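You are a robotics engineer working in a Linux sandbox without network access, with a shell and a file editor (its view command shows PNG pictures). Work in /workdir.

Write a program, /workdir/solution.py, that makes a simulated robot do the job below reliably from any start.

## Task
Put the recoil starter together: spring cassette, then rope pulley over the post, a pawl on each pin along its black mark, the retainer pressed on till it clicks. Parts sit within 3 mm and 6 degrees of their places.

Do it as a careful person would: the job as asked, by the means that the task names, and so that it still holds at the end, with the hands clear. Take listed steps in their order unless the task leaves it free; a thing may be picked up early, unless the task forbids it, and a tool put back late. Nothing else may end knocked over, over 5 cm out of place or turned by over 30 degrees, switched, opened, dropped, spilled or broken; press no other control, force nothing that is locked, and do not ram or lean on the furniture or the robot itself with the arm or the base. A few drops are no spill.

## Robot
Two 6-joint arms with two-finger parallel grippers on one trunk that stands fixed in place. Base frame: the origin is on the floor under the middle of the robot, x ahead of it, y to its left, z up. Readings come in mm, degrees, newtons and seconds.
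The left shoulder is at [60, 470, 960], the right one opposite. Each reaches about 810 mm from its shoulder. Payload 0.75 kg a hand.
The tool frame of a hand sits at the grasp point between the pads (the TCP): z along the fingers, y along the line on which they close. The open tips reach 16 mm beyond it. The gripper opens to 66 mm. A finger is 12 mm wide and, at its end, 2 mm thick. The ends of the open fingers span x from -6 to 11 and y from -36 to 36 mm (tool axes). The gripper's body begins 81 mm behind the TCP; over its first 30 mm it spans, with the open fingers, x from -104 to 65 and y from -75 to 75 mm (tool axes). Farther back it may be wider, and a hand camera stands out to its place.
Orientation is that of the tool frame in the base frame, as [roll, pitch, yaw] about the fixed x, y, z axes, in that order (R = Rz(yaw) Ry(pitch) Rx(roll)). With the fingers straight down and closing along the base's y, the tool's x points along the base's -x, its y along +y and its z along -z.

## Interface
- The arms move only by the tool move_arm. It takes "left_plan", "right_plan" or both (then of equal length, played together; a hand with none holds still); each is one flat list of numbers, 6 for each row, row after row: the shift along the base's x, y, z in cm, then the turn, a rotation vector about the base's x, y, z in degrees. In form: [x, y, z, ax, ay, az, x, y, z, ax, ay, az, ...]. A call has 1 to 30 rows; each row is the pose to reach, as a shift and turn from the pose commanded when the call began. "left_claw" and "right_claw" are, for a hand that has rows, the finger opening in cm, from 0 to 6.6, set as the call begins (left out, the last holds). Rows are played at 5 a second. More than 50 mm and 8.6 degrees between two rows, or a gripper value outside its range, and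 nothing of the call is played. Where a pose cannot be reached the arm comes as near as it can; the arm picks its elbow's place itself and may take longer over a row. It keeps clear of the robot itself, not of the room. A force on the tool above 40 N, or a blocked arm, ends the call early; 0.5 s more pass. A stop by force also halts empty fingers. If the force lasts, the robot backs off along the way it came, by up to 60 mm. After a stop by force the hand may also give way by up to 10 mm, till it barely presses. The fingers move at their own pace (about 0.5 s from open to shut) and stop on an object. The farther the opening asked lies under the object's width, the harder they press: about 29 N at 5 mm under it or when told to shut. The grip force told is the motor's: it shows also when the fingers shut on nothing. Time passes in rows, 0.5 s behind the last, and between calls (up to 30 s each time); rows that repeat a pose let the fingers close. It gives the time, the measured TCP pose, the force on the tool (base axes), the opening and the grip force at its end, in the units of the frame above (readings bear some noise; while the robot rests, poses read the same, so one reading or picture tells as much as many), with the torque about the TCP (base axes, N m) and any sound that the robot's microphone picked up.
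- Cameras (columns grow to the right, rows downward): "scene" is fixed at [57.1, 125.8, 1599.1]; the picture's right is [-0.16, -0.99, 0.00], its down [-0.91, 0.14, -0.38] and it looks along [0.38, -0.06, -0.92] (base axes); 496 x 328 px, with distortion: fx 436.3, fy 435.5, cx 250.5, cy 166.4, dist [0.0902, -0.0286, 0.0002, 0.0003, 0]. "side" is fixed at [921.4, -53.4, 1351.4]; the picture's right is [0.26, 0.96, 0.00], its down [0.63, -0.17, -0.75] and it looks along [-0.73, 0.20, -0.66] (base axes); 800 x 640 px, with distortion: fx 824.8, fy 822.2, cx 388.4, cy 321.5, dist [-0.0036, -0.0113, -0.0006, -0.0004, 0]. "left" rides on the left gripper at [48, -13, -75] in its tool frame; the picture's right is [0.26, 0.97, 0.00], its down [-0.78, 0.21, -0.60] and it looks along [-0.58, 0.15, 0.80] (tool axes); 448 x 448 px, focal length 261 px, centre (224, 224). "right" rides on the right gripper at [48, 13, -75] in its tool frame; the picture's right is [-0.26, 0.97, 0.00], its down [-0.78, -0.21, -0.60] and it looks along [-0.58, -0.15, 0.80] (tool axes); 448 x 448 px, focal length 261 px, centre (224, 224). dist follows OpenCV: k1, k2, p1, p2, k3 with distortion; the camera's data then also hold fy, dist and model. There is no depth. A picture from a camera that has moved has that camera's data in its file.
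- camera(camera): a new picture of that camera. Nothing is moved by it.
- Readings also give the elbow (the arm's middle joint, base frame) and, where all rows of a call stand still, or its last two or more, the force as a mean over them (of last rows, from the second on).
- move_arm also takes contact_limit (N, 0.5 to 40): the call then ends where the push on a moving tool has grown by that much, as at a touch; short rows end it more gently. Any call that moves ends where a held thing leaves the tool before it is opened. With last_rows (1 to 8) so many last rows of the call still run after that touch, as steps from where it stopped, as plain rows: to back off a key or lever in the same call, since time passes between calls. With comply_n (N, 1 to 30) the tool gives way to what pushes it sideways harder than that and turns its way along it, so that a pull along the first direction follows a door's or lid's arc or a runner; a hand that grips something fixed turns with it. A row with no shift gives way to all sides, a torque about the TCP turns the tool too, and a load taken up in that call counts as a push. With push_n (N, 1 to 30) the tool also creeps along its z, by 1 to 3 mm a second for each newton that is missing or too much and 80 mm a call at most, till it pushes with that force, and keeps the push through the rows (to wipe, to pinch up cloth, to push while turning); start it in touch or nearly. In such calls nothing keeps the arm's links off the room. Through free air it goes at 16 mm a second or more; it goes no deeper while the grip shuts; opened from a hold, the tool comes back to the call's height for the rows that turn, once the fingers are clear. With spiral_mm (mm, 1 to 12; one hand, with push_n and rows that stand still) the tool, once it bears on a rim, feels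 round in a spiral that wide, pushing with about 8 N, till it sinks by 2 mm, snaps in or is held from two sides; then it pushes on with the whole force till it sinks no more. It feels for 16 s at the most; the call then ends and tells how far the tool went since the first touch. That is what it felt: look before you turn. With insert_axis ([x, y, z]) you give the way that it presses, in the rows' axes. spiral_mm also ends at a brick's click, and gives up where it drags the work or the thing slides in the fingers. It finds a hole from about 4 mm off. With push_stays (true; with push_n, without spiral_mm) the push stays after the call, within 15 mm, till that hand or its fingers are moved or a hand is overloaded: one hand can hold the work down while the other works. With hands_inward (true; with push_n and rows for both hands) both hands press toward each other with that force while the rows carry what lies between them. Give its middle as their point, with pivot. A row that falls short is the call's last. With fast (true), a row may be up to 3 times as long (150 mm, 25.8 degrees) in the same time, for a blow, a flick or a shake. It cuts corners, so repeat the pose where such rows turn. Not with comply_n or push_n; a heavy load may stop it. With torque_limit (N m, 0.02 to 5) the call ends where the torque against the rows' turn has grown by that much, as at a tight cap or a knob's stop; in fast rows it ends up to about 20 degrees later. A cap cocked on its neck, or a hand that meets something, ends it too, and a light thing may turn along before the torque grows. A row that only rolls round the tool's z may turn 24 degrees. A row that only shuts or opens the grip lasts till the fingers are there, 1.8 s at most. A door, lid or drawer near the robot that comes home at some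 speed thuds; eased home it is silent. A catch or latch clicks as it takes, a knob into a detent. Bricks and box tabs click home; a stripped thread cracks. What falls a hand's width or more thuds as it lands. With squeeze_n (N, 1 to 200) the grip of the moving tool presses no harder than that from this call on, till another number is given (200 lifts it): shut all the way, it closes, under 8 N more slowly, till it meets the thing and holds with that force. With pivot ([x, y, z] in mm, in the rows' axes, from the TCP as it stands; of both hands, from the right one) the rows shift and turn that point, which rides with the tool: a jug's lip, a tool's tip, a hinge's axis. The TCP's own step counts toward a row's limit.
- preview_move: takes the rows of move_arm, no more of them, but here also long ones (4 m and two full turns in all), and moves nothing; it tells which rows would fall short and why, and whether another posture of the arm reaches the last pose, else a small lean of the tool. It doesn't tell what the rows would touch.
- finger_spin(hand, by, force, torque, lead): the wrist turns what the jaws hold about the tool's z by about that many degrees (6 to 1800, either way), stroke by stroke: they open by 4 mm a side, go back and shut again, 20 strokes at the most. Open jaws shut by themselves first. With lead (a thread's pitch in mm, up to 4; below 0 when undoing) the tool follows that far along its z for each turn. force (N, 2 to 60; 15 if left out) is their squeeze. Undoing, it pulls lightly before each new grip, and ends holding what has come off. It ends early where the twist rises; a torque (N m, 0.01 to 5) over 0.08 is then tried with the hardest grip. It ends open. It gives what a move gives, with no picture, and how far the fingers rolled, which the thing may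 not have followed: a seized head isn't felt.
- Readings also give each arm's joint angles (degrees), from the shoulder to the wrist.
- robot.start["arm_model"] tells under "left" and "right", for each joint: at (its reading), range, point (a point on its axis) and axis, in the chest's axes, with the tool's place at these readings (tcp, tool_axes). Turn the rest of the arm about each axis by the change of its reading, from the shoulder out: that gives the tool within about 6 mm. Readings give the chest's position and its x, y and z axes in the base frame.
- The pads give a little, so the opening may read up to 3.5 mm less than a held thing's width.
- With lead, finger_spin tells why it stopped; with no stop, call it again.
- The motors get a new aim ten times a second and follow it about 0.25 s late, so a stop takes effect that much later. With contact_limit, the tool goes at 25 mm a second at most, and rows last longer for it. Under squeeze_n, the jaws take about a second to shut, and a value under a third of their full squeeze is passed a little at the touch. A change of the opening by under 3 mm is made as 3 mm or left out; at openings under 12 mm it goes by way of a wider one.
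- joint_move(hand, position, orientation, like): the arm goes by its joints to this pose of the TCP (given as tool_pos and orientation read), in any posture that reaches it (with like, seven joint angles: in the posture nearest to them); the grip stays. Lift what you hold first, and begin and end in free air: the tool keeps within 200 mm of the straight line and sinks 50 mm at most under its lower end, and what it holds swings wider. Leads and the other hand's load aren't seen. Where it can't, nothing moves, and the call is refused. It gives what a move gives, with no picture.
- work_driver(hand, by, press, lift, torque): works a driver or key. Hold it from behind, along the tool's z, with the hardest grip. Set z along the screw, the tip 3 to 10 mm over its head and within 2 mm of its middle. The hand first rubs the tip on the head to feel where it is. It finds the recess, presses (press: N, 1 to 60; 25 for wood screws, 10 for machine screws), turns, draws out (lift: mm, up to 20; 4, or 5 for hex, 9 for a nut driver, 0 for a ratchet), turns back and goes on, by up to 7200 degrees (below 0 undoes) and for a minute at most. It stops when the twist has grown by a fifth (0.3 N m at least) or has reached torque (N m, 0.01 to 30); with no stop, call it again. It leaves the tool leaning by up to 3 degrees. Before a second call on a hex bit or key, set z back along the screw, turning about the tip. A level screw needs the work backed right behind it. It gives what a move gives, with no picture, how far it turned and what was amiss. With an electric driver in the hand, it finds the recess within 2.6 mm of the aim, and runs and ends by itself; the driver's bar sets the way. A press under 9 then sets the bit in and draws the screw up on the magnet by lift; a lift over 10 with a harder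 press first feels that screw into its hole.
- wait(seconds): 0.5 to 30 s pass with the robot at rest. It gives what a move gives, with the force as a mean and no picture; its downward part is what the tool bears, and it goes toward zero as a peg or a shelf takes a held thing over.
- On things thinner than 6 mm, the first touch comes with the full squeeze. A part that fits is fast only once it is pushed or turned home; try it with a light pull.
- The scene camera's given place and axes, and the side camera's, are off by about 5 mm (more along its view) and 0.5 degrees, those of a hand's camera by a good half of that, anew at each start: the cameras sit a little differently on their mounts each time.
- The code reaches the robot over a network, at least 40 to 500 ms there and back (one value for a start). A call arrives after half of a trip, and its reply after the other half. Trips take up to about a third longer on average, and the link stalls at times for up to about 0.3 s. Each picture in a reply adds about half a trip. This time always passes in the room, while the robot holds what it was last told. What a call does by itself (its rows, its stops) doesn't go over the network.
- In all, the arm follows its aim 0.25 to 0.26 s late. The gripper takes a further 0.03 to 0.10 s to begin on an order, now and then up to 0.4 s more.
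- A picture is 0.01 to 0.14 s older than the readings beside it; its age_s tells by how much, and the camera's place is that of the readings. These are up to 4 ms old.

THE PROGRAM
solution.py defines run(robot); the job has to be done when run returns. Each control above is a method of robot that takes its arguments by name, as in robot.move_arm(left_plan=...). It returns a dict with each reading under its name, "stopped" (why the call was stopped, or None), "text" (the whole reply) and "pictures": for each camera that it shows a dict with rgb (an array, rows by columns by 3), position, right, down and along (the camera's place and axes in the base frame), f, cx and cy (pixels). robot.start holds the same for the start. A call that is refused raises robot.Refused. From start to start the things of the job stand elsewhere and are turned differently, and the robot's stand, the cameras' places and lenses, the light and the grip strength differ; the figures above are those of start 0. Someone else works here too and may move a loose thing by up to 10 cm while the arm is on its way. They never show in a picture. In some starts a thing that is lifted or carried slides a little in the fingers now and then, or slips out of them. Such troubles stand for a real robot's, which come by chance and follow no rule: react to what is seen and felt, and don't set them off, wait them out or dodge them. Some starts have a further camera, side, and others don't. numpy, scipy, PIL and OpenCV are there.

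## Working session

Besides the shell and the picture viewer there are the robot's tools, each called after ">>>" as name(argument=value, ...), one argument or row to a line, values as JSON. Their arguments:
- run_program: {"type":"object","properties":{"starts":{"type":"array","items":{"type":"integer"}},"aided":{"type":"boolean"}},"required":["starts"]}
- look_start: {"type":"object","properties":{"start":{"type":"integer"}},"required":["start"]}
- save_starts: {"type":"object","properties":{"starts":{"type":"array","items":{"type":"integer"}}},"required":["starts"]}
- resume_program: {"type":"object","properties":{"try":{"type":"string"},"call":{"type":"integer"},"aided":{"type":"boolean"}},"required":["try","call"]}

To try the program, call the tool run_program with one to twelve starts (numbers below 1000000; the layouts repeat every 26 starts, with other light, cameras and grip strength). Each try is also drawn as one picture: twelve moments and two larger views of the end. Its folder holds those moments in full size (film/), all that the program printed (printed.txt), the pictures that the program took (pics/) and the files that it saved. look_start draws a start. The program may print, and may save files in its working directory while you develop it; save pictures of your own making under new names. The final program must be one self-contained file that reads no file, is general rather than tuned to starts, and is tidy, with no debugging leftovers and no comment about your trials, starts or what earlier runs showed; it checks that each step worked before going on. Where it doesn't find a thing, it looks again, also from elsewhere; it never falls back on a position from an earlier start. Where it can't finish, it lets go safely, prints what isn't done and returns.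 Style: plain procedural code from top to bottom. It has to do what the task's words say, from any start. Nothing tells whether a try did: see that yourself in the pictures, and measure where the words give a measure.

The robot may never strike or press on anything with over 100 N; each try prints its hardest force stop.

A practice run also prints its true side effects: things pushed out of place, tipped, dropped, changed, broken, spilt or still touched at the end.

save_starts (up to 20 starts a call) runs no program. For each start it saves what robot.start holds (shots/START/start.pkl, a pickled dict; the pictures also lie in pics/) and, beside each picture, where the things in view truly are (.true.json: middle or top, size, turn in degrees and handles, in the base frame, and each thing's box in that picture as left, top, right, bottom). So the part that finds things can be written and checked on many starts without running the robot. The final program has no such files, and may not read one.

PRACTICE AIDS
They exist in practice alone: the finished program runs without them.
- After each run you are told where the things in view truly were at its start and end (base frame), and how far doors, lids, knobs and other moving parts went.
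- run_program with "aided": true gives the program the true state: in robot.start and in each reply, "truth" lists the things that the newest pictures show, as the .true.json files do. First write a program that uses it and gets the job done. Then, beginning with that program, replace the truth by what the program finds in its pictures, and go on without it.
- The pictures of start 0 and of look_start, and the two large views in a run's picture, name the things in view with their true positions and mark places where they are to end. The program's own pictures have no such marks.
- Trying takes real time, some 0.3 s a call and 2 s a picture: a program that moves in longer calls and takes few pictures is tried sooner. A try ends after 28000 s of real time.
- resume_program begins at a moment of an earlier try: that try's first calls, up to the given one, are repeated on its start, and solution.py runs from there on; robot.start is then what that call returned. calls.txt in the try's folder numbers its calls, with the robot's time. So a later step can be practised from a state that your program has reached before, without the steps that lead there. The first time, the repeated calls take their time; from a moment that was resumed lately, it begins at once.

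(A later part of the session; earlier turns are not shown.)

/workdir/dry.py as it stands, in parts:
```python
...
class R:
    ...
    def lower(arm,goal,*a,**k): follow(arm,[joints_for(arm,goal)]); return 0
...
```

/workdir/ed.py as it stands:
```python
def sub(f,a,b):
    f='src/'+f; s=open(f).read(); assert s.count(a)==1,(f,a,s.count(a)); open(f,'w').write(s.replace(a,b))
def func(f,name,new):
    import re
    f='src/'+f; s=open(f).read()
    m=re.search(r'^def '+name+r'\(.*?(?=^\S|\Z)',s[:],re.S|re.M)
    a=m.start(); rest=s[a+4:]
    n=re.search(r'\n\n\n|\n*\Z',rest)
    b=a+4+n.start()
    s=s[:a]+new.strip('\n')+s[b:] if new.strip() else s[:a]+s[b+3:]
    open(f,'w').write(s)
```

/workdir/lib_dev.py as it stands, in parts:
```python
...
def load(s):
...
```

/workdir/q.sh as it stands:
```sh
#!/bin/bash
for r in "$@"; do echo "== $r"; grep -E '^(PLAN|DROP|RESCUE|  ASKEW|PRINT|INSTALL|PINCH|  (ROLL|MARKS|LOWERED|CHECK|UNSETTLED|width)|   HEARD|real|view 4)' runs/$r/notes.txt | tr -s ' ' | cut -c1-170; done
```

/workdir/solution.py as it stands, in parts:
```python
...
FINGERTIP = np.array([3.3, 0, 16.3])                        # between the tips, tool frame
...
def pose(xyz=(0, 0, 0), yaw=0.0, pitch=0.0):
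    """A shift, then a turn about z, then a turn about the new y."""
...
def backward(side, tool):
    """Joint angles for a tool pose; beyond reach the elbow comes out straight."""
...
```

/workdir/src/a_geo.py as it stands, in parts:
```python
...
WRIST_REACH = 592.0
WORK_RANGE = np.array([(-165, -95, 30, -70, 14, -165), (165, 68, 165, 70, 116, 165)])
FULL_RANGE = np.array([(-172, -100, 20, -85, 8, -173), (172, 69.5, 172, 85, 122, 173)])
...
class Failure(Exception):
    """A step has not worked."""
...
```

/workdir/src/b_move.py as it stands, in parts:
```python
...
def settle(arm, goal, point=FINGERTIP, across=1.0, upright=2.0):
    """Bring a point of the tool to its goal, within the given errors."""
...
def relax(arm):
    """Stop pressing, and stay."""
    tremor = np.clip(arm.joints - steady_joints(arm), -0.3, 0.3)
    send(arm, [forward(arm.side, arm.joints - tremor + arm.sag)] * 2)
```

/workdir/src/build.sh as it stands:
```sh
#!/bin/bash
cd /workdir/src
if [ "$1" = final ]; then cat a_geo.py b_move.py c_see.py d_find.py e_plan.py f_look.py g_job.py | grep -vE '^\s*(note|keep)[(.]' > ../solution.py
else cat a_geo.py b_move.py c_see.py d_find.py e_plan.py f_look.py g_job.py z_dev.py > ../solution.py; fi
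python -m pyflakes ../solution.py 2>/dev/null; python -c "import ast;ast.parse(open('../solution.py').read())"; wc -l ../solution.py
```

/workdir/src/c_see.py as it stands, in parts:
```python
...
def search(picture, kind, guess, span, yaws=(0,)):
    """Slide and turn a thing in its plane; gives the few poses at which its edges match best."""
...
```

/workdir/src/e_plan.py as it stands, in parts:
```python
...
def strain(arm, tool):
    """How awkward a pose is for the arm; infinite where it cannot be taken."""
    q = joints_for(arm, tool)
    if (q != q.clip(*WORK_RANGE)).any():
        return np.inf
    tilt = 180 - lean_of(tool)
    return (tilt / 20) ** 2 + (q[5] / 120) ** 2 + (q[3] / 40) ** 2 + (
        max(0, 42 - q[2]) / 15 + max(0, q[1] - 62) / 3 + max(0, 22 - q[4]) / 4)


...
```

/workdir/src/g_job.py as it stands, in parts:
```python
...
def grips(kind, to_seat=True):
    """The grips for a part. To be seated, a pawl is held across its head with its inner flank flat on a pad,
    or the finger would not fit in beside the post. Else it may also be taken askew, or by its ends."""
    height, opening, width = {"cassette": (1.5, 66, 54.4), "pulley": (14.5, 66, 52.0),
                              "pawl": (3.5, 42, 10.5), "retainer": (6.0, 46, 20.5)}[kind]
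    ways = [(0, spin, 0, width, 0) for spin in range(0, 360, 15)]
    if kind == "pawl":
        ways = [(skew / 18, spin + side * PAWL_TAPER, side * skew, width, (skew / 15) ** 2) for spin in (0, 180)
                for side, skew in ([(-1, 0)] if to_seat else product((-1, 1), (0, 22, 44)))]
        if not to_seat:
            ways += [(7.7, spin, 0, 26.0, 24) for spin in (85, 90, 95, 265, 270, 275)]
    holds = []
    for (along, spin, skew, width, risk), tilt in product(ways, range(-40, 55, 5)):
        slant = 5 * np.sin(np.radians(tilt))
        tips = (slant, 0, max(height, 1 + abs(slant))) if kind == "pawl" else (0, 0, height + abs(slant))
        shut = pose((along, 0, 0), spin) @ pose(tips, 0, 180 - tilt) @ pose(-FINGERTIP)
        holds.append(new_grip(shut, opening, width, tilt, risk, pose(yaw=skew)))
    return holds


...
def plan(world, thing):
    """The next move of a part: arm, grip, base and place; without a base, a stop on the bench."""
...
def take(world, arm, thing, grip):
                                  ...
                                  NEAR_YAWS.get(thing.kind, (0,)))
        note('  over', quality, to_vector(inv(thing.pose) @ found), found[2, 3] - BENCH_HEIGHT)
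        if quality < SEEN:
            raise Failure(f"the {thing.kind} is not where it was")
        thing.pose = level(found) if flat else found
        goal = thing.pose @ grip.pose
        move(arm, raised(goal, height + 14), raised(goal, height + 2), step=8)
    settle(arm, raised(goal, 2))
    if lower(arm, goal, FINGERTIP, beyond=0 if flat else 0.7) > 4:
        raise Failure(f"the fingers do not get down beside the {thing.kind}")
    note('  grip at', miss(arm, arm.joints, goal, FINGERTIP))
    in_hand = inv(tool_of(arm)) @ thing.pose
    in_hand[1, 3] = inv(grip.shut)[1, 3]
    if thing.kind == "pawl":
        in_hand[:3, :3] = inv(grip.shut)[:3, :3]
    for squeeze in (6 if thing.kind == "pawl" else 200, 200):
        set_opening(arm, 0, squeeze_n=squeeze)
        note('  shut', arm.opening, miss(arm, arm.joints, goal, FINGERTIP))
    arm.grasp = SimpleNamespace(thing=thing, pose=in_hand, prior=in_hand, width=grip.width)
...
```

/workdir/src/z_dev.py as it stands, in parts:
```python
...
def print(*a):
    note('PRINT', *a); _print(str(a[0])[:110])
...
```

View /workdir/runs/036_start76/film.png

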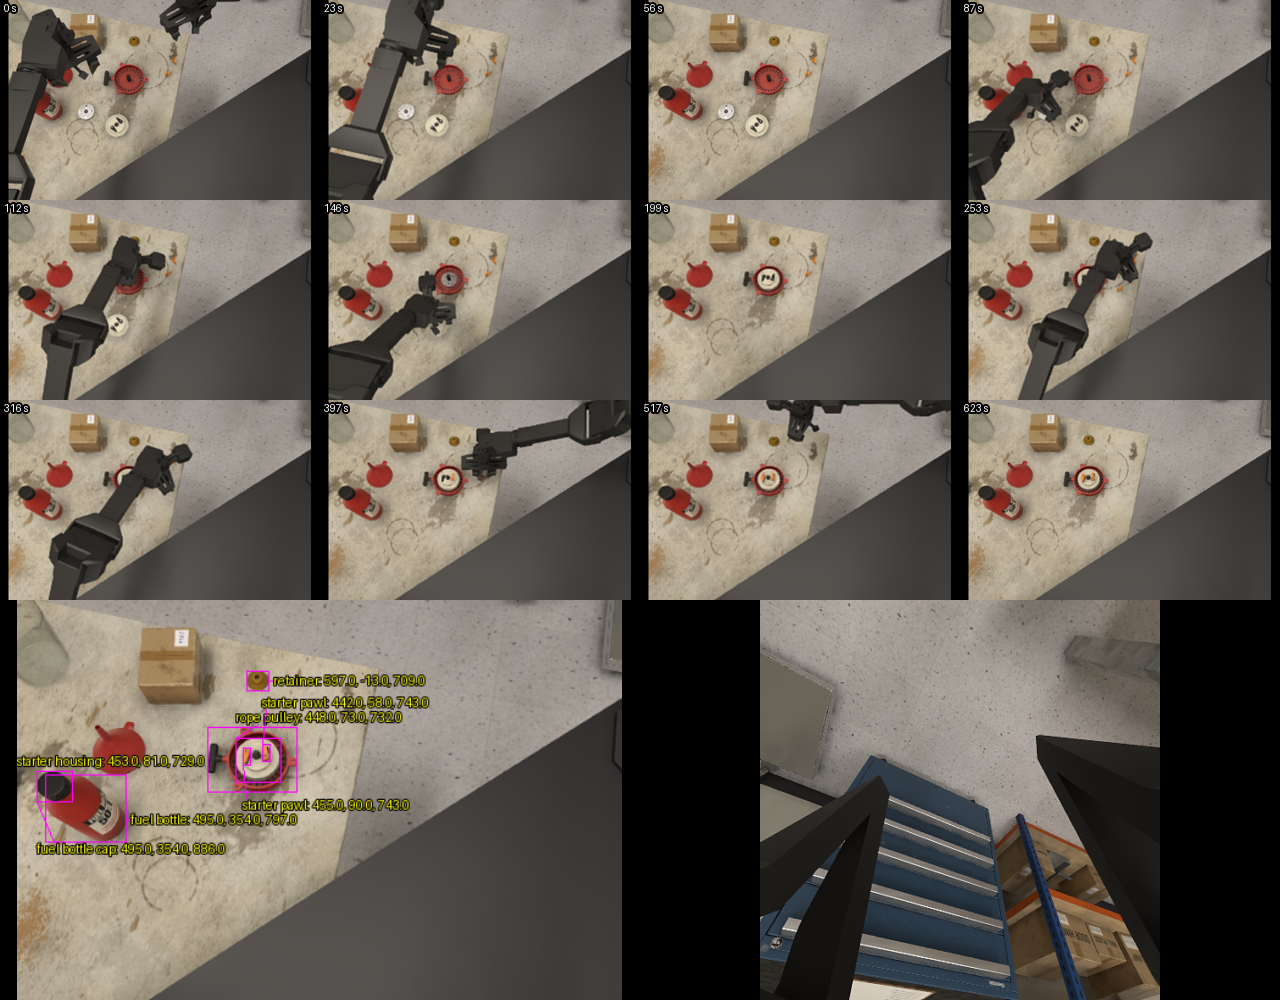

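```bash
cd /workdir; sed -n 341,430p runs/036_start76/notes.txt | cut -c1-200
```

```text
INSTALL retainer call 260
    way 0 4.25 2
    way 0 58.87 2
  [54 see_retainer t=493.4]
  sight retainer [582. -24.] 1.41 0.85 [584.96 -22.02 702.7 ] -0.0
 direct 9.66 relay 5.01 easiest 0.34
PLAN retainer 5.01 right tilt 35 w 20.5 relay [360. 140.] [ 38.5   66.97  49.68   7.58  30.47 -11.83]
    way 0 33.16 2
  [55 over_retainer t=499.6]
  over 0.65 [ 0.56  0.3   0.48 -0.42 -0.15 -0.  ] 1.18
  [56 over_retainer t=502.7]
  over 0.75 [-0.23 -0.4   0.07 -0.05  0.13 -0.  ] 1.25
    z 0.0 [0.96 2.47 4.82] [6.5, 5.3, 0.2] 45.9
    z -3.0 [-0.63 -0.42 -1.45] [-5.2, -4.2, 3.9] 45.9
  grip at [ 0.63  0.42  1.45 -0.26  0.45 -0.1 ]
  shut 38.9 [ 1.15  1.29  3.92 -0.03  0.25 -0.29]
  shut 38.9 [ 1.15  1.19  3.92 -0.03  0.25 -0.29]
  width 38.9
PRINT Trouble: the fingers have missed the retainer.
INSTALL retainer call 277
    way 0 38.74 2
  [57 see_retainer t=519.2]
  sight retainer [580. -24.] 1.4 0.87 [584.49 -20.57 702.57] -0.0
 direct 11.32 relay 5.25 easiest 0.34
PLAN retainer 5.25 right tilt 35 w 20.5 relay [360. 140.] [ 38.64  67.14  49.35   7.38  30.62 -11.53]
    way 0 33.29 2
  [58 over_retainer t=525.0]
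  over 0.74 [ 0.92  0.24  0.45 -0.55 -0.14 -0.  ] 1.02
  [59 over_retainer t=527.8]
  over 0.75 [-0.5  -0.6   0.14 -0.08  0.07 -0.  ] 1.16
    z 0.34 [0.1  0.58 1.19] [9.8, 6.6, -2.3] 45.9
    z -0.85 [-0.9   1.29  0.4 ] [0.4, 0.1, 1.8] 45.9
  grip at [ 0.9  -1.29 -0.4  -0.78  0.49 -0.13]
  shut 20.2 [ 1.43 -1.05  0.15 -0.68  0.3  -0.18]
  shut 20.2 [ 1.32 -0.75  0.45 -0.68  0.3  -0.18]
  width 20.2
   HEARD 293 539.2 ['stopped in row 8 (right hand): the held thing left the tool; the commanded pose is now the measured one']
PRINT Trouble: the right arm was stopped: stopped in row 8 (right hand): the held thing left the tool; the commanded pose is now the measured one.
INSTALL retainer call 296
    way 0 23.28 2
  [60 see_retainer t=549.6]
  sight retainer [576. -18.] 1.42 0.84 [580.83 -18.35 702.38] -0.0
 direct 11.73 relay 5.47 easiest 0.34
PLAN retainer 5.47 right tilt 35 w 20.5 relay [360. 140.] [ 39.05  66.79  50.12   6.98  30.16 -10.86]
    way 0 33.48 2
  [61 over_retainer t=556.3]
  over 0.71 [ 0.72 -0.53  0.87  0.02 -0.12 -0.  ] 1.25
  [62 over_retainer t=559.3]
  over 0.78 [-0.03 -0.06  0.87 -0.73  0.54 -0.  ] 2.12
    z 0.0 [1.09 0.54 1.52] [7.5, 6.3, -1.8] 45.9
    z -1.52 [-0.43 -1.59 -3.41] [-12.3, -10.0, 4.0] 45.9
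  grip at [ 0.43  1.59  3.41 -0.27  0.45 -0.32]
  shut 38.9 [ 0.45  0.45  2.89 -0.58  0.41 -0.28]
  shut 38.9 [ 0.57  0.47  3.1  -0.51  0.34 -0.28]
  width 38.9
PRINT Trouble: the fingers have missed the retainer.
INSTALL retainer call 312
    way 0 36.09 2
  [63 see_retainer t=577.8]
  sight retainer [576. -18.] 1.41 0.83 [581.33 -17.95 702.63] -0.0
 direct 10.59 relay 6.1 easiest 0.34
PLAN retainer 6.1 right tilt 35 w 20.5 relay [360. 140.] [ 42.23  67.57  48.41 -13.88  32.46  22.22]
    way 0 33.23 2
  [64 over_retainer t=583.7]
  over 0.7 [ 0.16 -0.06  0.95  0.   -0.03 -0.  ] 1.58
  [65 over_retainer t=586.9]
  over 0.8 [-0.22 -0.48 -0.54 -0.04  0.05 -0.01] 1.04
    z 0.0 [ 0.6  -0.21  1.91] [6.3, 6.5, -1.2] 45.9
    z -1.91 [-0.01 -1.29 -2.6 ] [0.7, 0.0, 2.2] 45.9
  grip at [ 0.01  1.29  2.6   0.1  -0.01  0.18]
  shut 0.0 [ 1.35  1.29  4.43  0.16 -0.09 -0.12]
  shut 0.0 [ 1.35  1.29  4.43  0.16 -0.09 -0.12]
  width 0.0
PRINT Trouble: the fingers have missed the retainer.
INSTALL retainer call 329
    way 0 30.21 2
  [66 see_retainer t=606.7]
  sight retainer [598. -10.] 1.37 0.9 [600.52  -5.67 702.08] 0.0
 direct inf relay inf easiest 0.34
PRINT Trouble: no arm can bring the retainer to its seat.
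INSTALL retainer call 333
    way 0 59.75 2
  [67 see_retainer t=611.6]
  sight retainer [598.  -8.] 1.38 0.91 [600.47  -4.9  702.85] 0.0
 direct inf relay inf easiest 0.34
PRINT Trouble: no arm can bring the retainer to its seat.
    way 0 61.42 2
PRINT Not done: retainer
real 626.24 cpu 30.79
```

```bash
cd /workdir; cat > _t.py <<'EOF'
import re,glob,numpy as np
rows=[]
for f in sorted(glob.glob('runs/03[2-9]_*/notes.txt')+glob.glob('runs/04*/notes.txt')):
    L=open(f).read().split('\n'); plan=None
    for i,l in enumerate(L):
        if l.startswith('PLAN'): plan=l
        if l.startswith('  grip at') and plan:
            v=lambda s:[float(x) for x in re.search(r'\[(.*?)\]',s).group(1).split()]
            q=[float(x) for x in re.findall(r'\[(.*?)\]',plan)[-1].split()]
            sh=[x for x in L[i+1:i+4] if x.startswith('  shut')]
            if not sh: continue
            g=v(l); s=v(sh[-1]); p=plan.split()
            rows.append((p[1],f[5:17],int(p[5]),q[1],q[2],g[2],s[2]-g[2],np.hypot(*g[:2]),np.hypot(*s[:2]),sh[-1].split()[1]))
for r in sorted(rows,key=lambda r:(r[0],r[3])): print('%-9s %s tilt %3d sh %5.1f el %5.1f low %5.1f sink %5.1f xy %4.1f %4.1f w %s'%r)
EOF
python _t.py
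```

```text
Traceback (most recent call last):
  File "/workdir/_t.py", line 12, in <module>
    g=v(l); s=v(sh[-1]); p=plan.split()
              ~^^^^^^^^
  File "/workdir/_t.py", line 8, in <lambda>
    v=lambda s:[float(x) for x in re.search(r'\[(.*?)\]',s).group(1).split()]
                                  ^^^^^^^^^^^^^^^^^^^^^^^^^^^^^^^
AttributeError: 'NoneType' object has no attribute 'group'
```

```bash
cd /workdir; sed -i "s/if not sh: continue/if not sh or '[' not in sh[-1]: continue/" _t.py; python _t.py
```

```text
cassette  033_start74/ tilt   0 sh  29.2 el 126.6 low   0.3 sink   0.3 xy  0.3  0.7 w 54.7
cassette  036_start74/ tilt   0 sh  29.2 el 126.5 low  -0.3 sink   0.1 xy  0.8  1.1 w 54.7
cassette  033_start60/ tilt   0 sh  33.5 el 116.1 low  -0.3 sink   0.7 xy  0.2  0.1 w 52.4
cassette  033_start63/ tilt  -5 sh  34.6 el 114.2 low  -0.3 sink   0.4 xy  0.3  0.2 w 53.3
cassette  036_start70/ tilt   5 sh  34.7 el 113.4 low  -0.1 sink   0.3 xy  0.8  1.0 w 54.5
cassette  036_start72/ tilt -15 sh  35.0 el 114.6 low  -0.1 sink   0.8 xy  1.5  0.9 w 55.0
cassette  033_start65/ tilt -10 sh  38.3 el 105.9 low  -0.4 sink   0.6 xy  1.3  0.4 w 54.8
cassette  036_start68/ tilt -20 sh  40.7 el 103.8 low  -0.6 sink   0.3 xy  0.4  0.7 w 54.5
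cassette  036_start76/ tilt  -5 sh  41.2 el  98.1 low   0.1 sink   0.3 xy  0.8  0.7 w 52.6
cassette  033_start66/ tilt  20 sh  43.2 el  96.5 low  -0.5 sink   0.5 xy  0.9  0.6 w 52.4
cassette  036_start75/ tilt -10 sh  47.5 el  85.0 low  -0.4 sink   0.4 xy  0.8  0.6 w 54.3
cassette  036_start67/ tilt  15 sh  47.8 el  85.6 low   0.2 sink   0.1 xy  0.5  1.0 w 52.8
cassette  036_start75/ tilt -10 sh  48.0 el  84.2 low   0.6 sink  -0.0 xy  0.7  0.6 w 53.2
cassette  033_start54/ tilt -10 sh  49.0 el  81.8 low   0.9 sink  -0.0 xy  0.1  0.4 w 54.6
cassette  036_start77/ tilt   5 sh  63.4 el  50.6 low   1.6 sink  -0.1 xy  0.9  1.6 w 53.2
pawl      033_start65/ tilt   0 sh  33.4 el 115.9 low   0.8 sink   0.2 xy  0.2  0.0 w 10.8
pawl      036_start68/ tilt  -5 sh  33.9 el 115.6 low  -0.4 sink   1.5 xy  0.2  1.8 w 10.8
pawl      036_start72/ tilt  10 sh  39.6 el 102.4 low   0.7 sink   0.3 xy  0.6  0.8 w 10.8
pawl      033_start74/ tilt   0 sh  41.0 el  97.8 low   1.9 sink   0.1 xy  1.0  0.7 w 10.6
pawl      036_start74/ tilt   0 sh  41.1 el  97.7 low  -0.2 sink   1.4 xy  1.1  0.0 w 10.8
pawl      033_start74/ tilt   0 sh  41.4 el  97.0 low  -0.1 sink   0.6 xy  1.1  0.7 w 10.8
pawl      036_start75/ tilt  10 sh  44.1 el  92.3 low   0.5 sink   0.6 xy  0.9  0.9 w 10.9
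pawl      033_start54/ tilt  -5 sh  44.2 el  91.4 low   1.3 sink   0.6 xy  1.0  1.6 w 10.9
pawl      033_start60/ tilt   0 sh  44.3 el  91.1 low   0.8 sink   1.1 xy  0.5  1.4 w 10.7
pawl      036_start67/ tilt   0 sh  44.9 el  89.9 low   0.9 sink   0.8 xy  0.8  1.1 w 10.9
pawl      036_start70/ tilt   5 sh  45.2 el  89.3 low   0.4 sink   0.6 xy  1.3  1.3 w 10.8
pawl      034_start63/ tilt  15 sh  45.2 el  90.6 low   0.7 sink   0.1 xy  0.6  0.4 w 10.6
pawl      033_start63/ tilt  15 sh  45.3 el  90.5 low  -0.2 sink   1.4 xy  1.3  1.7 w 10.6
pawl      036_start68/ tilt   0 sh  45.7 el  88.3 low   0.6 sink   1.3 xy  0.4  0.2 w 10.8
pawl      033_start60/ tilt  -5 sh  47.5 el  84.3 low   1.3 sink   0.6 xy  0.6  5.2 w 10.8
pawl      036_start75/ tilt  10 sh  48.7 el  82.2 low  -0.1 sink   0.9 xy  1.9  2.8 w 10.9
pawl      036_start72/ tilt -15 sh  50.8 el  79.2 low  -0.1 sink   1.2 xy  1.3  0.7 w 10.8
pawl      036_start70/ tilt -15 sh  51.2 el  78.2 low  -0.3 sink   0.6 xy  1.3  1.4 w 10.8
pawl      036_start77/ tilt -10 sh  51.7 el  75.9 low   0.6 sink   0.4 xy  0.7  1.9 w 10.8
pawl      036_start76/ tilt   0 sh  54.1 el  70.2 low   0.9 sink   0.9 xy  1.0  1.4 w 10.9
pawl      036_start67/ tilt   5 sh  55.7 el  67.0 low   0.0 sink   1.2 xy  1.3  0.2 w 10.9
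pawl      036_start70/ tilt   0 sh  55.8 el  66.3 low   0.5 sink   1.2 xy  0.6  1.9 w 10.6
pawl      033_start74/ tilt   0 sh  55.9 el  57.4 low  -7.0 sink   0.3 xy  3.1 15.0 w 8.4
pawl      036_start76/ tilt   5 sh  57.1 el  63.3 low  -0.5 sink  -4.4 xy  2.0  1.2 w 10.6
pawl      033_start74/ tilt   5 sh  58.1 el  61.1 low  -0.3 sink   2.0 xy  0.7  0.6 w 10.8
pawl      033_start54/ tilt  20 sh  59.2 el  62.1 low  -0.6 sink   0.1 xy  0.2  2.6 w 10.5
pawl      036_start74/ tilt   0 sh  60.2 el  56.3 low  -0.2 sink   2.1 xy  0.7  1.1 w 10.6
pawl      036_start77/ tilt  10 sh  60.6 el  56.7 low   1.8 sink   0.3 xy  0.4  0.9 w 10.8
pawl      033_start60/ tilt  10 sh  61.1 el  55.8 low  -0.2 sink   0.7 xy  1.3  0.9 w 10.7
pawl      036_start76/ tilt  15 sh  61.7 el  55.1 low  -0.5 sink   0.8 xy  0.5  0.8 w 10.6
pawl      033_start66/ tilt   0 sh  61.8 el  53.8 low   1.9 sink   0.2 xy  1.2  1.4 w 10.8
pawl      033_start54/ tilt   5 sh  63.0 el  51.3 low   0.5 sink   1.1 xy  0.5  2.4 w 10.5
pawl      034_start63/ tilt -15 sh  63.0 el  52.8 low   0.4 sink  -0.7 xy  0.2  0.7 w 10.8
pawl      033_start63/ tilt  10 sh  63.2 el  51.3 low   1.5 sink  -0.4 xy  1.1  0.6 w 10.8
pawl      033_start65/ tilt   5 sh  63.3 el  50.6 low   1.4 sink   0.0 xy  0.3  2.4 w 10.8
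pawl      033_start66/ tilt  20 sh  64.5 el  50.8 low   0.0 sink  -0.1 xy  0.8  1.5 w 10.8
pawl      033_start66/ tilt  25 sh  66.3 el  48.3 low  -0.7 sink   0.1 xy  0.9  7.2 w 10.8
pawl      036_start67/ tilt  20 sh  66.7 el  46.7 low  -0.1 sink  -0.2 xy  0.3  3.2 w 10.7
pawl      033_start60/ tilt  25 sh  66.8 el  47.2 low  -0.4 sink   0.0 xy  0.7  1.9 w 10.7
pawl      033_start54/ tilt  40 sh  66.8 el  53.3 low  -0.5 sink   0.3 xy  0.7  2.4 w 10.5
pawl      033_start65/ tilt -30 sh  67.3 el  48.3 low  -2.3 sink   0.2 xy  1.0  3.6 w 10.8
pawl      033_start74/ tilt  35 sh  67.4 el  49.4 low  -0.7 sink   0.2 xy  1.1  5.1 w 10.8
pawl      033_start66/ tilt  15 sh  67.5 el  43.2 low  -0.0 sink   0.0 xy  1.4  1.9 w 10.8
pawl      036_start74/ tilt  35 sh  67.5 el  49.2 low  -0.6 sink   0.4 xy  1.4  4.3 w 10.6
pawl      036_start77/ tilt  20 sh  67.7 el  43.8 low   1.4 sink  -0.1 xy  1.1  3.2 w 10.8
pawl      036_start75/ tilt  25 sh  67.8 el  45.1 low  -0.0 sink   0.1 xy  0.5  5.7 w 10.9
pawl      036_start68/ tilt  20 sh  67.9 el  43.9 low  -0.0 sink   0.6 xy  0.7  0.9 w 10.8
pulley    033_start65/ tilt  -5 sh  30.0 el 119.6 low   0.3 sink  -0.1 xy  1.8  2.2 w 51.2
pulley    036_start76/ tilt   0 sh  33.2 el 111.9 low  -0.1 sink   0.1 xy  1.0  1.0 w 52.9
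pulley    036_start70/ tilt   5 sh  33.9 el 110.7 low  -0.1 sink   0.0 xy  0.7  1.2 w 51.3
pulley    033_start74/ tilt   0 sh  37.2 el 102.8 low   0.1 sink  -0.1 xy  0.6  0.5 w 51.1
pulley    033_start74/ tilt   0 sh  37.2 el 102.7 low  -0.1 sink  -0.1 xy  0.5  0.5 w 53.0
pulley    036_start74/ tilt   0 sh  37.3 el 102.7 low   0.1 sink  -0.4 xy  0.1  0.5 w 53.0
pulley    033_start60/ tilt -10 sh  39.7 el  98.8 low  -0.4 sink  -0.2 xy  1.6  1.4 w 51.1
pulley    036_start77/ tilt -10 sh  40.6 el  96.5 low  -0.1 sink   0.1 xy  0.7  0.8 w 53.2
pulley    036_start72/ tilt -10 sh  40.7 el  96.7 low   0.0 sink  -0.2 xy  0.1  0.4 w 51.6
pulley    036_start75/ tilt -10 sh  41.9 el  94.2 low  -0.3 sink  -0.0 xy  0.6  0.9 w 51.2
pulley    033_start63/ tilt   0 sh  42.2 el  92.8 low   0.0 sink   0.0 xy  0.6  0.7 w 52.9
pulley    033_start66/ tilt -20 sh  46.0 el  87.2 low  -0.1 sink  -0.1 xy  0.6  0.6 w 51.1
pulley    033_start54/ tilt   5 sh  59.8 el  55.3 low  -0.0 sink   0.1 xy  0.8  0.2 w 51.1
pulley    036_start68/ tilt  10 sh  60.8 el  54.3 low  -0.2 sink  -0.1 xy  0.8  0.7 w 52.9
pulley    036_start67/ tilt -10 sh  63.2 el  49.2 low  -0.6 sink  -0.2 xy  0.7  0.4 w 53.0
retainer  036_start72/ tilt  15 sh  40.5 el 100.6 low   0.5 sink  -0.8 xy  0.8  0.7 w 21.0
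retainer  036_start74/ tilt  20 sh  42.8 el  96.8 low   1.8 sink  -0.5 xy  1.2  0.3 w 20.5
retainer  036_start67/ tilt -10 sh  44.5 el  90.7 low  -0.3 sink   0.8 xy  1.6  0.9 w 20.5
retainer  036_start68/ tilt   0 sh  45.1 el  88.7 low   0.2 sink   0.5 xy  1.0  0.7 w 20.7
retainer  033_start66/ tilt   0 sh  48.4 el  81.5 low   0.3 sink   0.5 xy  1.8  1.4 w 20.1
retainer  033_start60/ tilt   0 sh  53.5 el  70.5 low  -0.4 sink   1.0 xy  0.9  0.1 w 20.2
retainer  036_start70/ tilt   5 sh  54.1 el  69.4 low   1.4 sink   0.6 xy  0.7  0.3 w 20.2
retainer  033_start54/ tilt  15 sh  55.3 el  68.0 low   0.9 sink   0.2 xy  1.1  1.2 w 20.7
retainer  033_start54/ tilt   5 sh  59.7 el  57.4 low   1.7 sink   1.2 xy  0.4  1.6 w 21.1
retainer  033_start65/ tilt  10 sh  60.3 el  56.5 low   1.3 sink   1.1 xy  0.6  0.8 w 20.5
retainer  036_start75/ tilt -20 sh  61.8 el  55.5 low  -0.4 sink   0.5 xy  1.4  1.6 w 21.0
retainer  033_start63/ tilt -15 sh  64.4 el  49.5 low  -0.6 sink   1.1 xy  0.8  1.2 w 20.9
retainer  036_start77/ tilt  25 sh  66.1 el  47.5 low  -0.1 sink   0.1 xy  0.5  0.9 w 20.3
retainer  036_start68/ tilt  25 sh  66.5 el  47.1 low  -0.1 sink   0.5 xy  0.6  0.1 w 20.2
retainer  036_start76/ tilt  35 sh  66.8 el  50.1 low   3.4 sink  -0.3 xy  1.6  0.7 w 38.9
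retainer  036_start76/ tilt  35 sh  67.0 el  49.7 low   1.4 sink   2.5 xy  0.8  1.7 w 38.9
retainer  036_start76/ tilt  35 sh  67.1 el  49.4 low  -0.4 sink   0.9 xy  1.6  1.5 w 20.2
retainer  036_start76/ tilt  35 sh  67.6 el  48.4 low   2.6 sink   1.8 xy  1.3  1.9 w 0.0
```

```bash
cd /workdir; cat > _t.py <<'EOF'
import pickle,numpy as np
import solution as s
from solution import *
from builtins import print
np.set_printoptions(precision=2,suppress=True,linewidth=200)
w=pickle.load(open('runs/036_start76/w_retainer_329.pkl','rb'))
for a in w.arms: print(a.side,a.sag,a.offsets,a.base[:3,3])
a=w.arms[1]; a.offsets*=0; a.base=np.eye(4)
for sh,wr in ((68,14),(69,14),(68,10.5),(69,10.5),(69.5,9)):
    for kind,h in (('retainer',7.2),('pawl',3.5)):
        best=0
        for r in np.arange(640,780,2.):
            for tilt in range(0,70,5):
                sl=5*np.sin(np.radians(tilt))
                t=pose((60+r,-470,702))@pose((sl,0,h+sl if kind=='retainer' else max(h,1+sl)),0,180-tilt)@pose(-FINGERTIP)
                q=backward('right',t)
                if q[1]<sh and q[4]>wr and q[2]>30 and abs(q[3])<20: best=(r,tilt,q)
        print(sh,wr,kind,best)
EOF
python _t.py
```

```text
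left [-0.37 -0.92  0.89  1.11 -1.02 -0.17] [0.   0.17 0.08 1.5  0.09 1.56] [ 0.   -0.    1.96]
right [-0.03 -2.    0.15  0.22 -0.93 -0.45] [-0.   -0.1   0.   -1.15 -1.76  1.78] [-7.13 -0.94  1.44]
68 14 retainer (np.float64(706.0), 45, array([ 0.  , 67.63, 52.66,  0.  , 14.71,  0.  ]))
68 14 pawl (np.float64(696.0), 40, array([ 0.  , 67.72, 51.15,  0.  , 21.13,  0.  ]))
69 14 retainer (np.float64(710.0), 45, array([ 0.  , 68.63, 50.5 ,  0.  , 15.87,  0.  ]))
69 14 pawl (np.float64(706.0), 45, array([ 0.  , 68.52, 52.1 ,  0.  , 14.38,  0.  ]))
68 10.5 retainer (np.float64(706.0), 45, array([ 0.  , 67.63, 52.66,  0.  , 14.71,  0.  ]))
68 10.5 pawl (np.float64(702.0), 45, array([ 0.  , 67.56, 54.18,  0.  , 13.25,  0.  ]))
69 10.5 retainer (np.float64(710.0), 45, array([ 0.  , 68.63, 50.5 ,  0.  , 15.87,  0.  ]))
69 10.5 pawl (np.float64(706.0), 45, array([ 0.  , 68.52, 52.1 ,  0.  , 14.38,  0.  ]))
69.5 9 retainer (np.float64(712.0), 45, array([ 0.  , 69.16, 49.37,  0.  , 16.47,  0.  ]))
69.5 9 pawl (np.float64(708.0), 45, array([ 0.  , 69.02, 51.02,  0.  , 14.96,  0.  ]))
```

```bash
cd /workdir; cat > _e.py <<'EOF'
from ed import *
sub('a_geo.py','(165, 68, 165, 70, 116, 165)','(165, 69, 165, 70, 116, 165)')
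sub('e_plan.py','''        max(0, 42 - q[2]) / 15 + max(0, q[1] - 62) / 3 + max(0, 22 - q[4]) / 4)''','''        max(0, 42 - q[2]) / 15 + max(0, q[1] - 62) / 3 + max(0, q[1] - 68) * 8 + max(0, 22 - q[4]) / 4)''')
sub('g_job.py','"retainer": (6.0, 46, 20.5)}','"retainer": (7.0, 46, 20.5)}')
sub('g_job.py','''        tips = (slant, 0, max(height, 1 + abs(slant))) if kind == "pawl" else (0, 0, height + abs(slant))
''','''        tips = (slant, 0, max(height, 1 + abs(slant)) if kind == "pawl" else height + abs(slant))
''')
sub('g_job.py','''    if lower(arm, goal, FINGERTIP, beyond=0 if flat else 0.7) > 4:
        raise Failure(f"the fingers do not get down beside the {thing.kind}")
''','''    height = lower(arm, goal, FINGERTIP, beyond=0 if flat else 0.7)
    if height > 4:
        raise Failure(f"the fingers do not get down beside the {thing.kind}")
    if thing.kind == "retainer":
        if height < -2.2:
            settle(arm, goal, across=1.5, upright=1.5)
        relax(arm)
''')
EOF
python _e.py; src/build.sh; echo 036_start76/w_retainer_260.pkl > resume.txt
```

```text
1840 ../solution.py
```

>>> resume_program(
  try="036_start76",
  call=260,
)

```text
start 76: the program ran to its end; ended at 651 s after 106 calls; force stops 0; side effects: none; picture: runs/037_start76/film.png
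truly, at the start (base frame, mm): starter housing middle [457.0, 80.0, 729.0], turned -36.0 degrees; spring cassette middle [428.0, 257.0, 707.0], turned 64.0 degrees; rope pulley middle [327.0, 192.0, 718.0], turned -88.0 degrees; starter pawl middle [396.0, -64.0, 706.0], turned -171.0 degrees; starter pawl middle [429.0, -110.0, 706.0], turned 79.0 degrees; retainer middle [582.0, -28.0, 709.0], turned -61.0 degrees; fuel bottle cap middle [495.0, 354.0, 886.0], turned -45.0 degrees; fuel bottle middle [495.0, 354.0, 797.0], turned -45.0 degrees; funnel middle [608.0, 269.0, 752.0], turned -45.0 degrees; hose clips carton middle [686.0, 113.0, 737.0], turned -31.0 degrees
truly, at the end (base frame, mm): starter housing middle [453.0, 81.0, 729.0], turned -37.0 degrees; spring cassette middle [447.0, 72.0, 711.0], turned 16.0 degrees; rope pulley middle [447.0, 73.0, 732.0], turned -139.0 degrees; starter pawl middle [441.0, 58.0, 743.0], turned -124.0 degrees; starter pawl middle [455.0, 90.0, 743.0], turned 51.0 degrees; retainer middle [447.0, 73.0, 756.0], turned -58.0 degrees; fuel bottle cap middle [495.0, 354.0, 886.0], turned -45.0 degrees; fuel bottle middle [495.0, 354.0, 797.0], turned -45.0 degrees
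The starter is assembled.
```

```bash
cd /workdir; ./q.sh 037_start76 | tail -22; for f in runs/0*/notes.txt; do awk -v f=$f '/^(PLAN|INSTALL)/{p=$1" "$2" "$9" "$10} /^  \[/{k=$2" "$3} /HEARD.*left the tool/{print f, "|", p, "|", k, "|", $2,$3,$7}' $f; done | cut -c6-150
```

```text
== 037_start76
INSTALL retainer call 260
PLAN retainer 5.22 right tilt 35 w 20.5 relay [360. 140.] [ 38.55 67.72 47.95 7.33 31.44 -11.52]
 width 20.2
PLAN retainer 0.37 left tilt 0 w 20.5 seat [0. 0.] [-47.23 42. 94.71 -1.5 42.95 -18.79]
 MARKS 2 [ 7.35 -2.6 ]
PINCH -0.25 left 16.09 yaw 180.0 [-46.78 56.58 55.93 -0.44 62.24 -12.84]
 MARKS 2 [ 3.03 -2.3 ]
 width 20.7
 LOWERED retainer 1.4
 HEARD 357 633.3 ['heard: snap']
 CHECK retainer 0.77 [-0.12 0.02 0.64 -0.02 -0.34 -0. ]
PRINT The starter is assembled.
real 423.37 cpu 6.57
023_start73/notes.txt | PLAN pawl relay [500. | held_pawl t=222.6] | 128 227.5 15
023_start73/notes.txt | PLAN pawl relay [400. | held_pawl t=256.8] | 146 263.7 25
032_start54/notes.txt | PLAN pawl relay [500. | held_pawl t=351.9] | 225 356.9 18
032_start56/notes.txt | PLAN pulley seat [0. | over_pulley t=175.7] | 93 186.5 8
032_start56/notes.txt | PLAN pulley seat [0. | heldbad_pulley t=246.7] | 118 247.9 1
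033_start60/notes.txt | PLAN retainer seat [0. | held_retainer t=571.9] | 325 575.2 10
033_start74/notes.txt | PLAN pulley seat [0. | over_pulley t=125.8] | 79 135.9 6
036_start67/notes.txt | PLAN pawl relay [280. | over_pawl t=283.1] | 180 293.3 1
036_start75/notes.txt | PLAN cassette seat [0. | over_cassette t=79.9] | 34 90.5 12
036_start76/notes.txt | PLAN retainer relay [360. | over_retainer t=527.8] | 293 539.2 8
```

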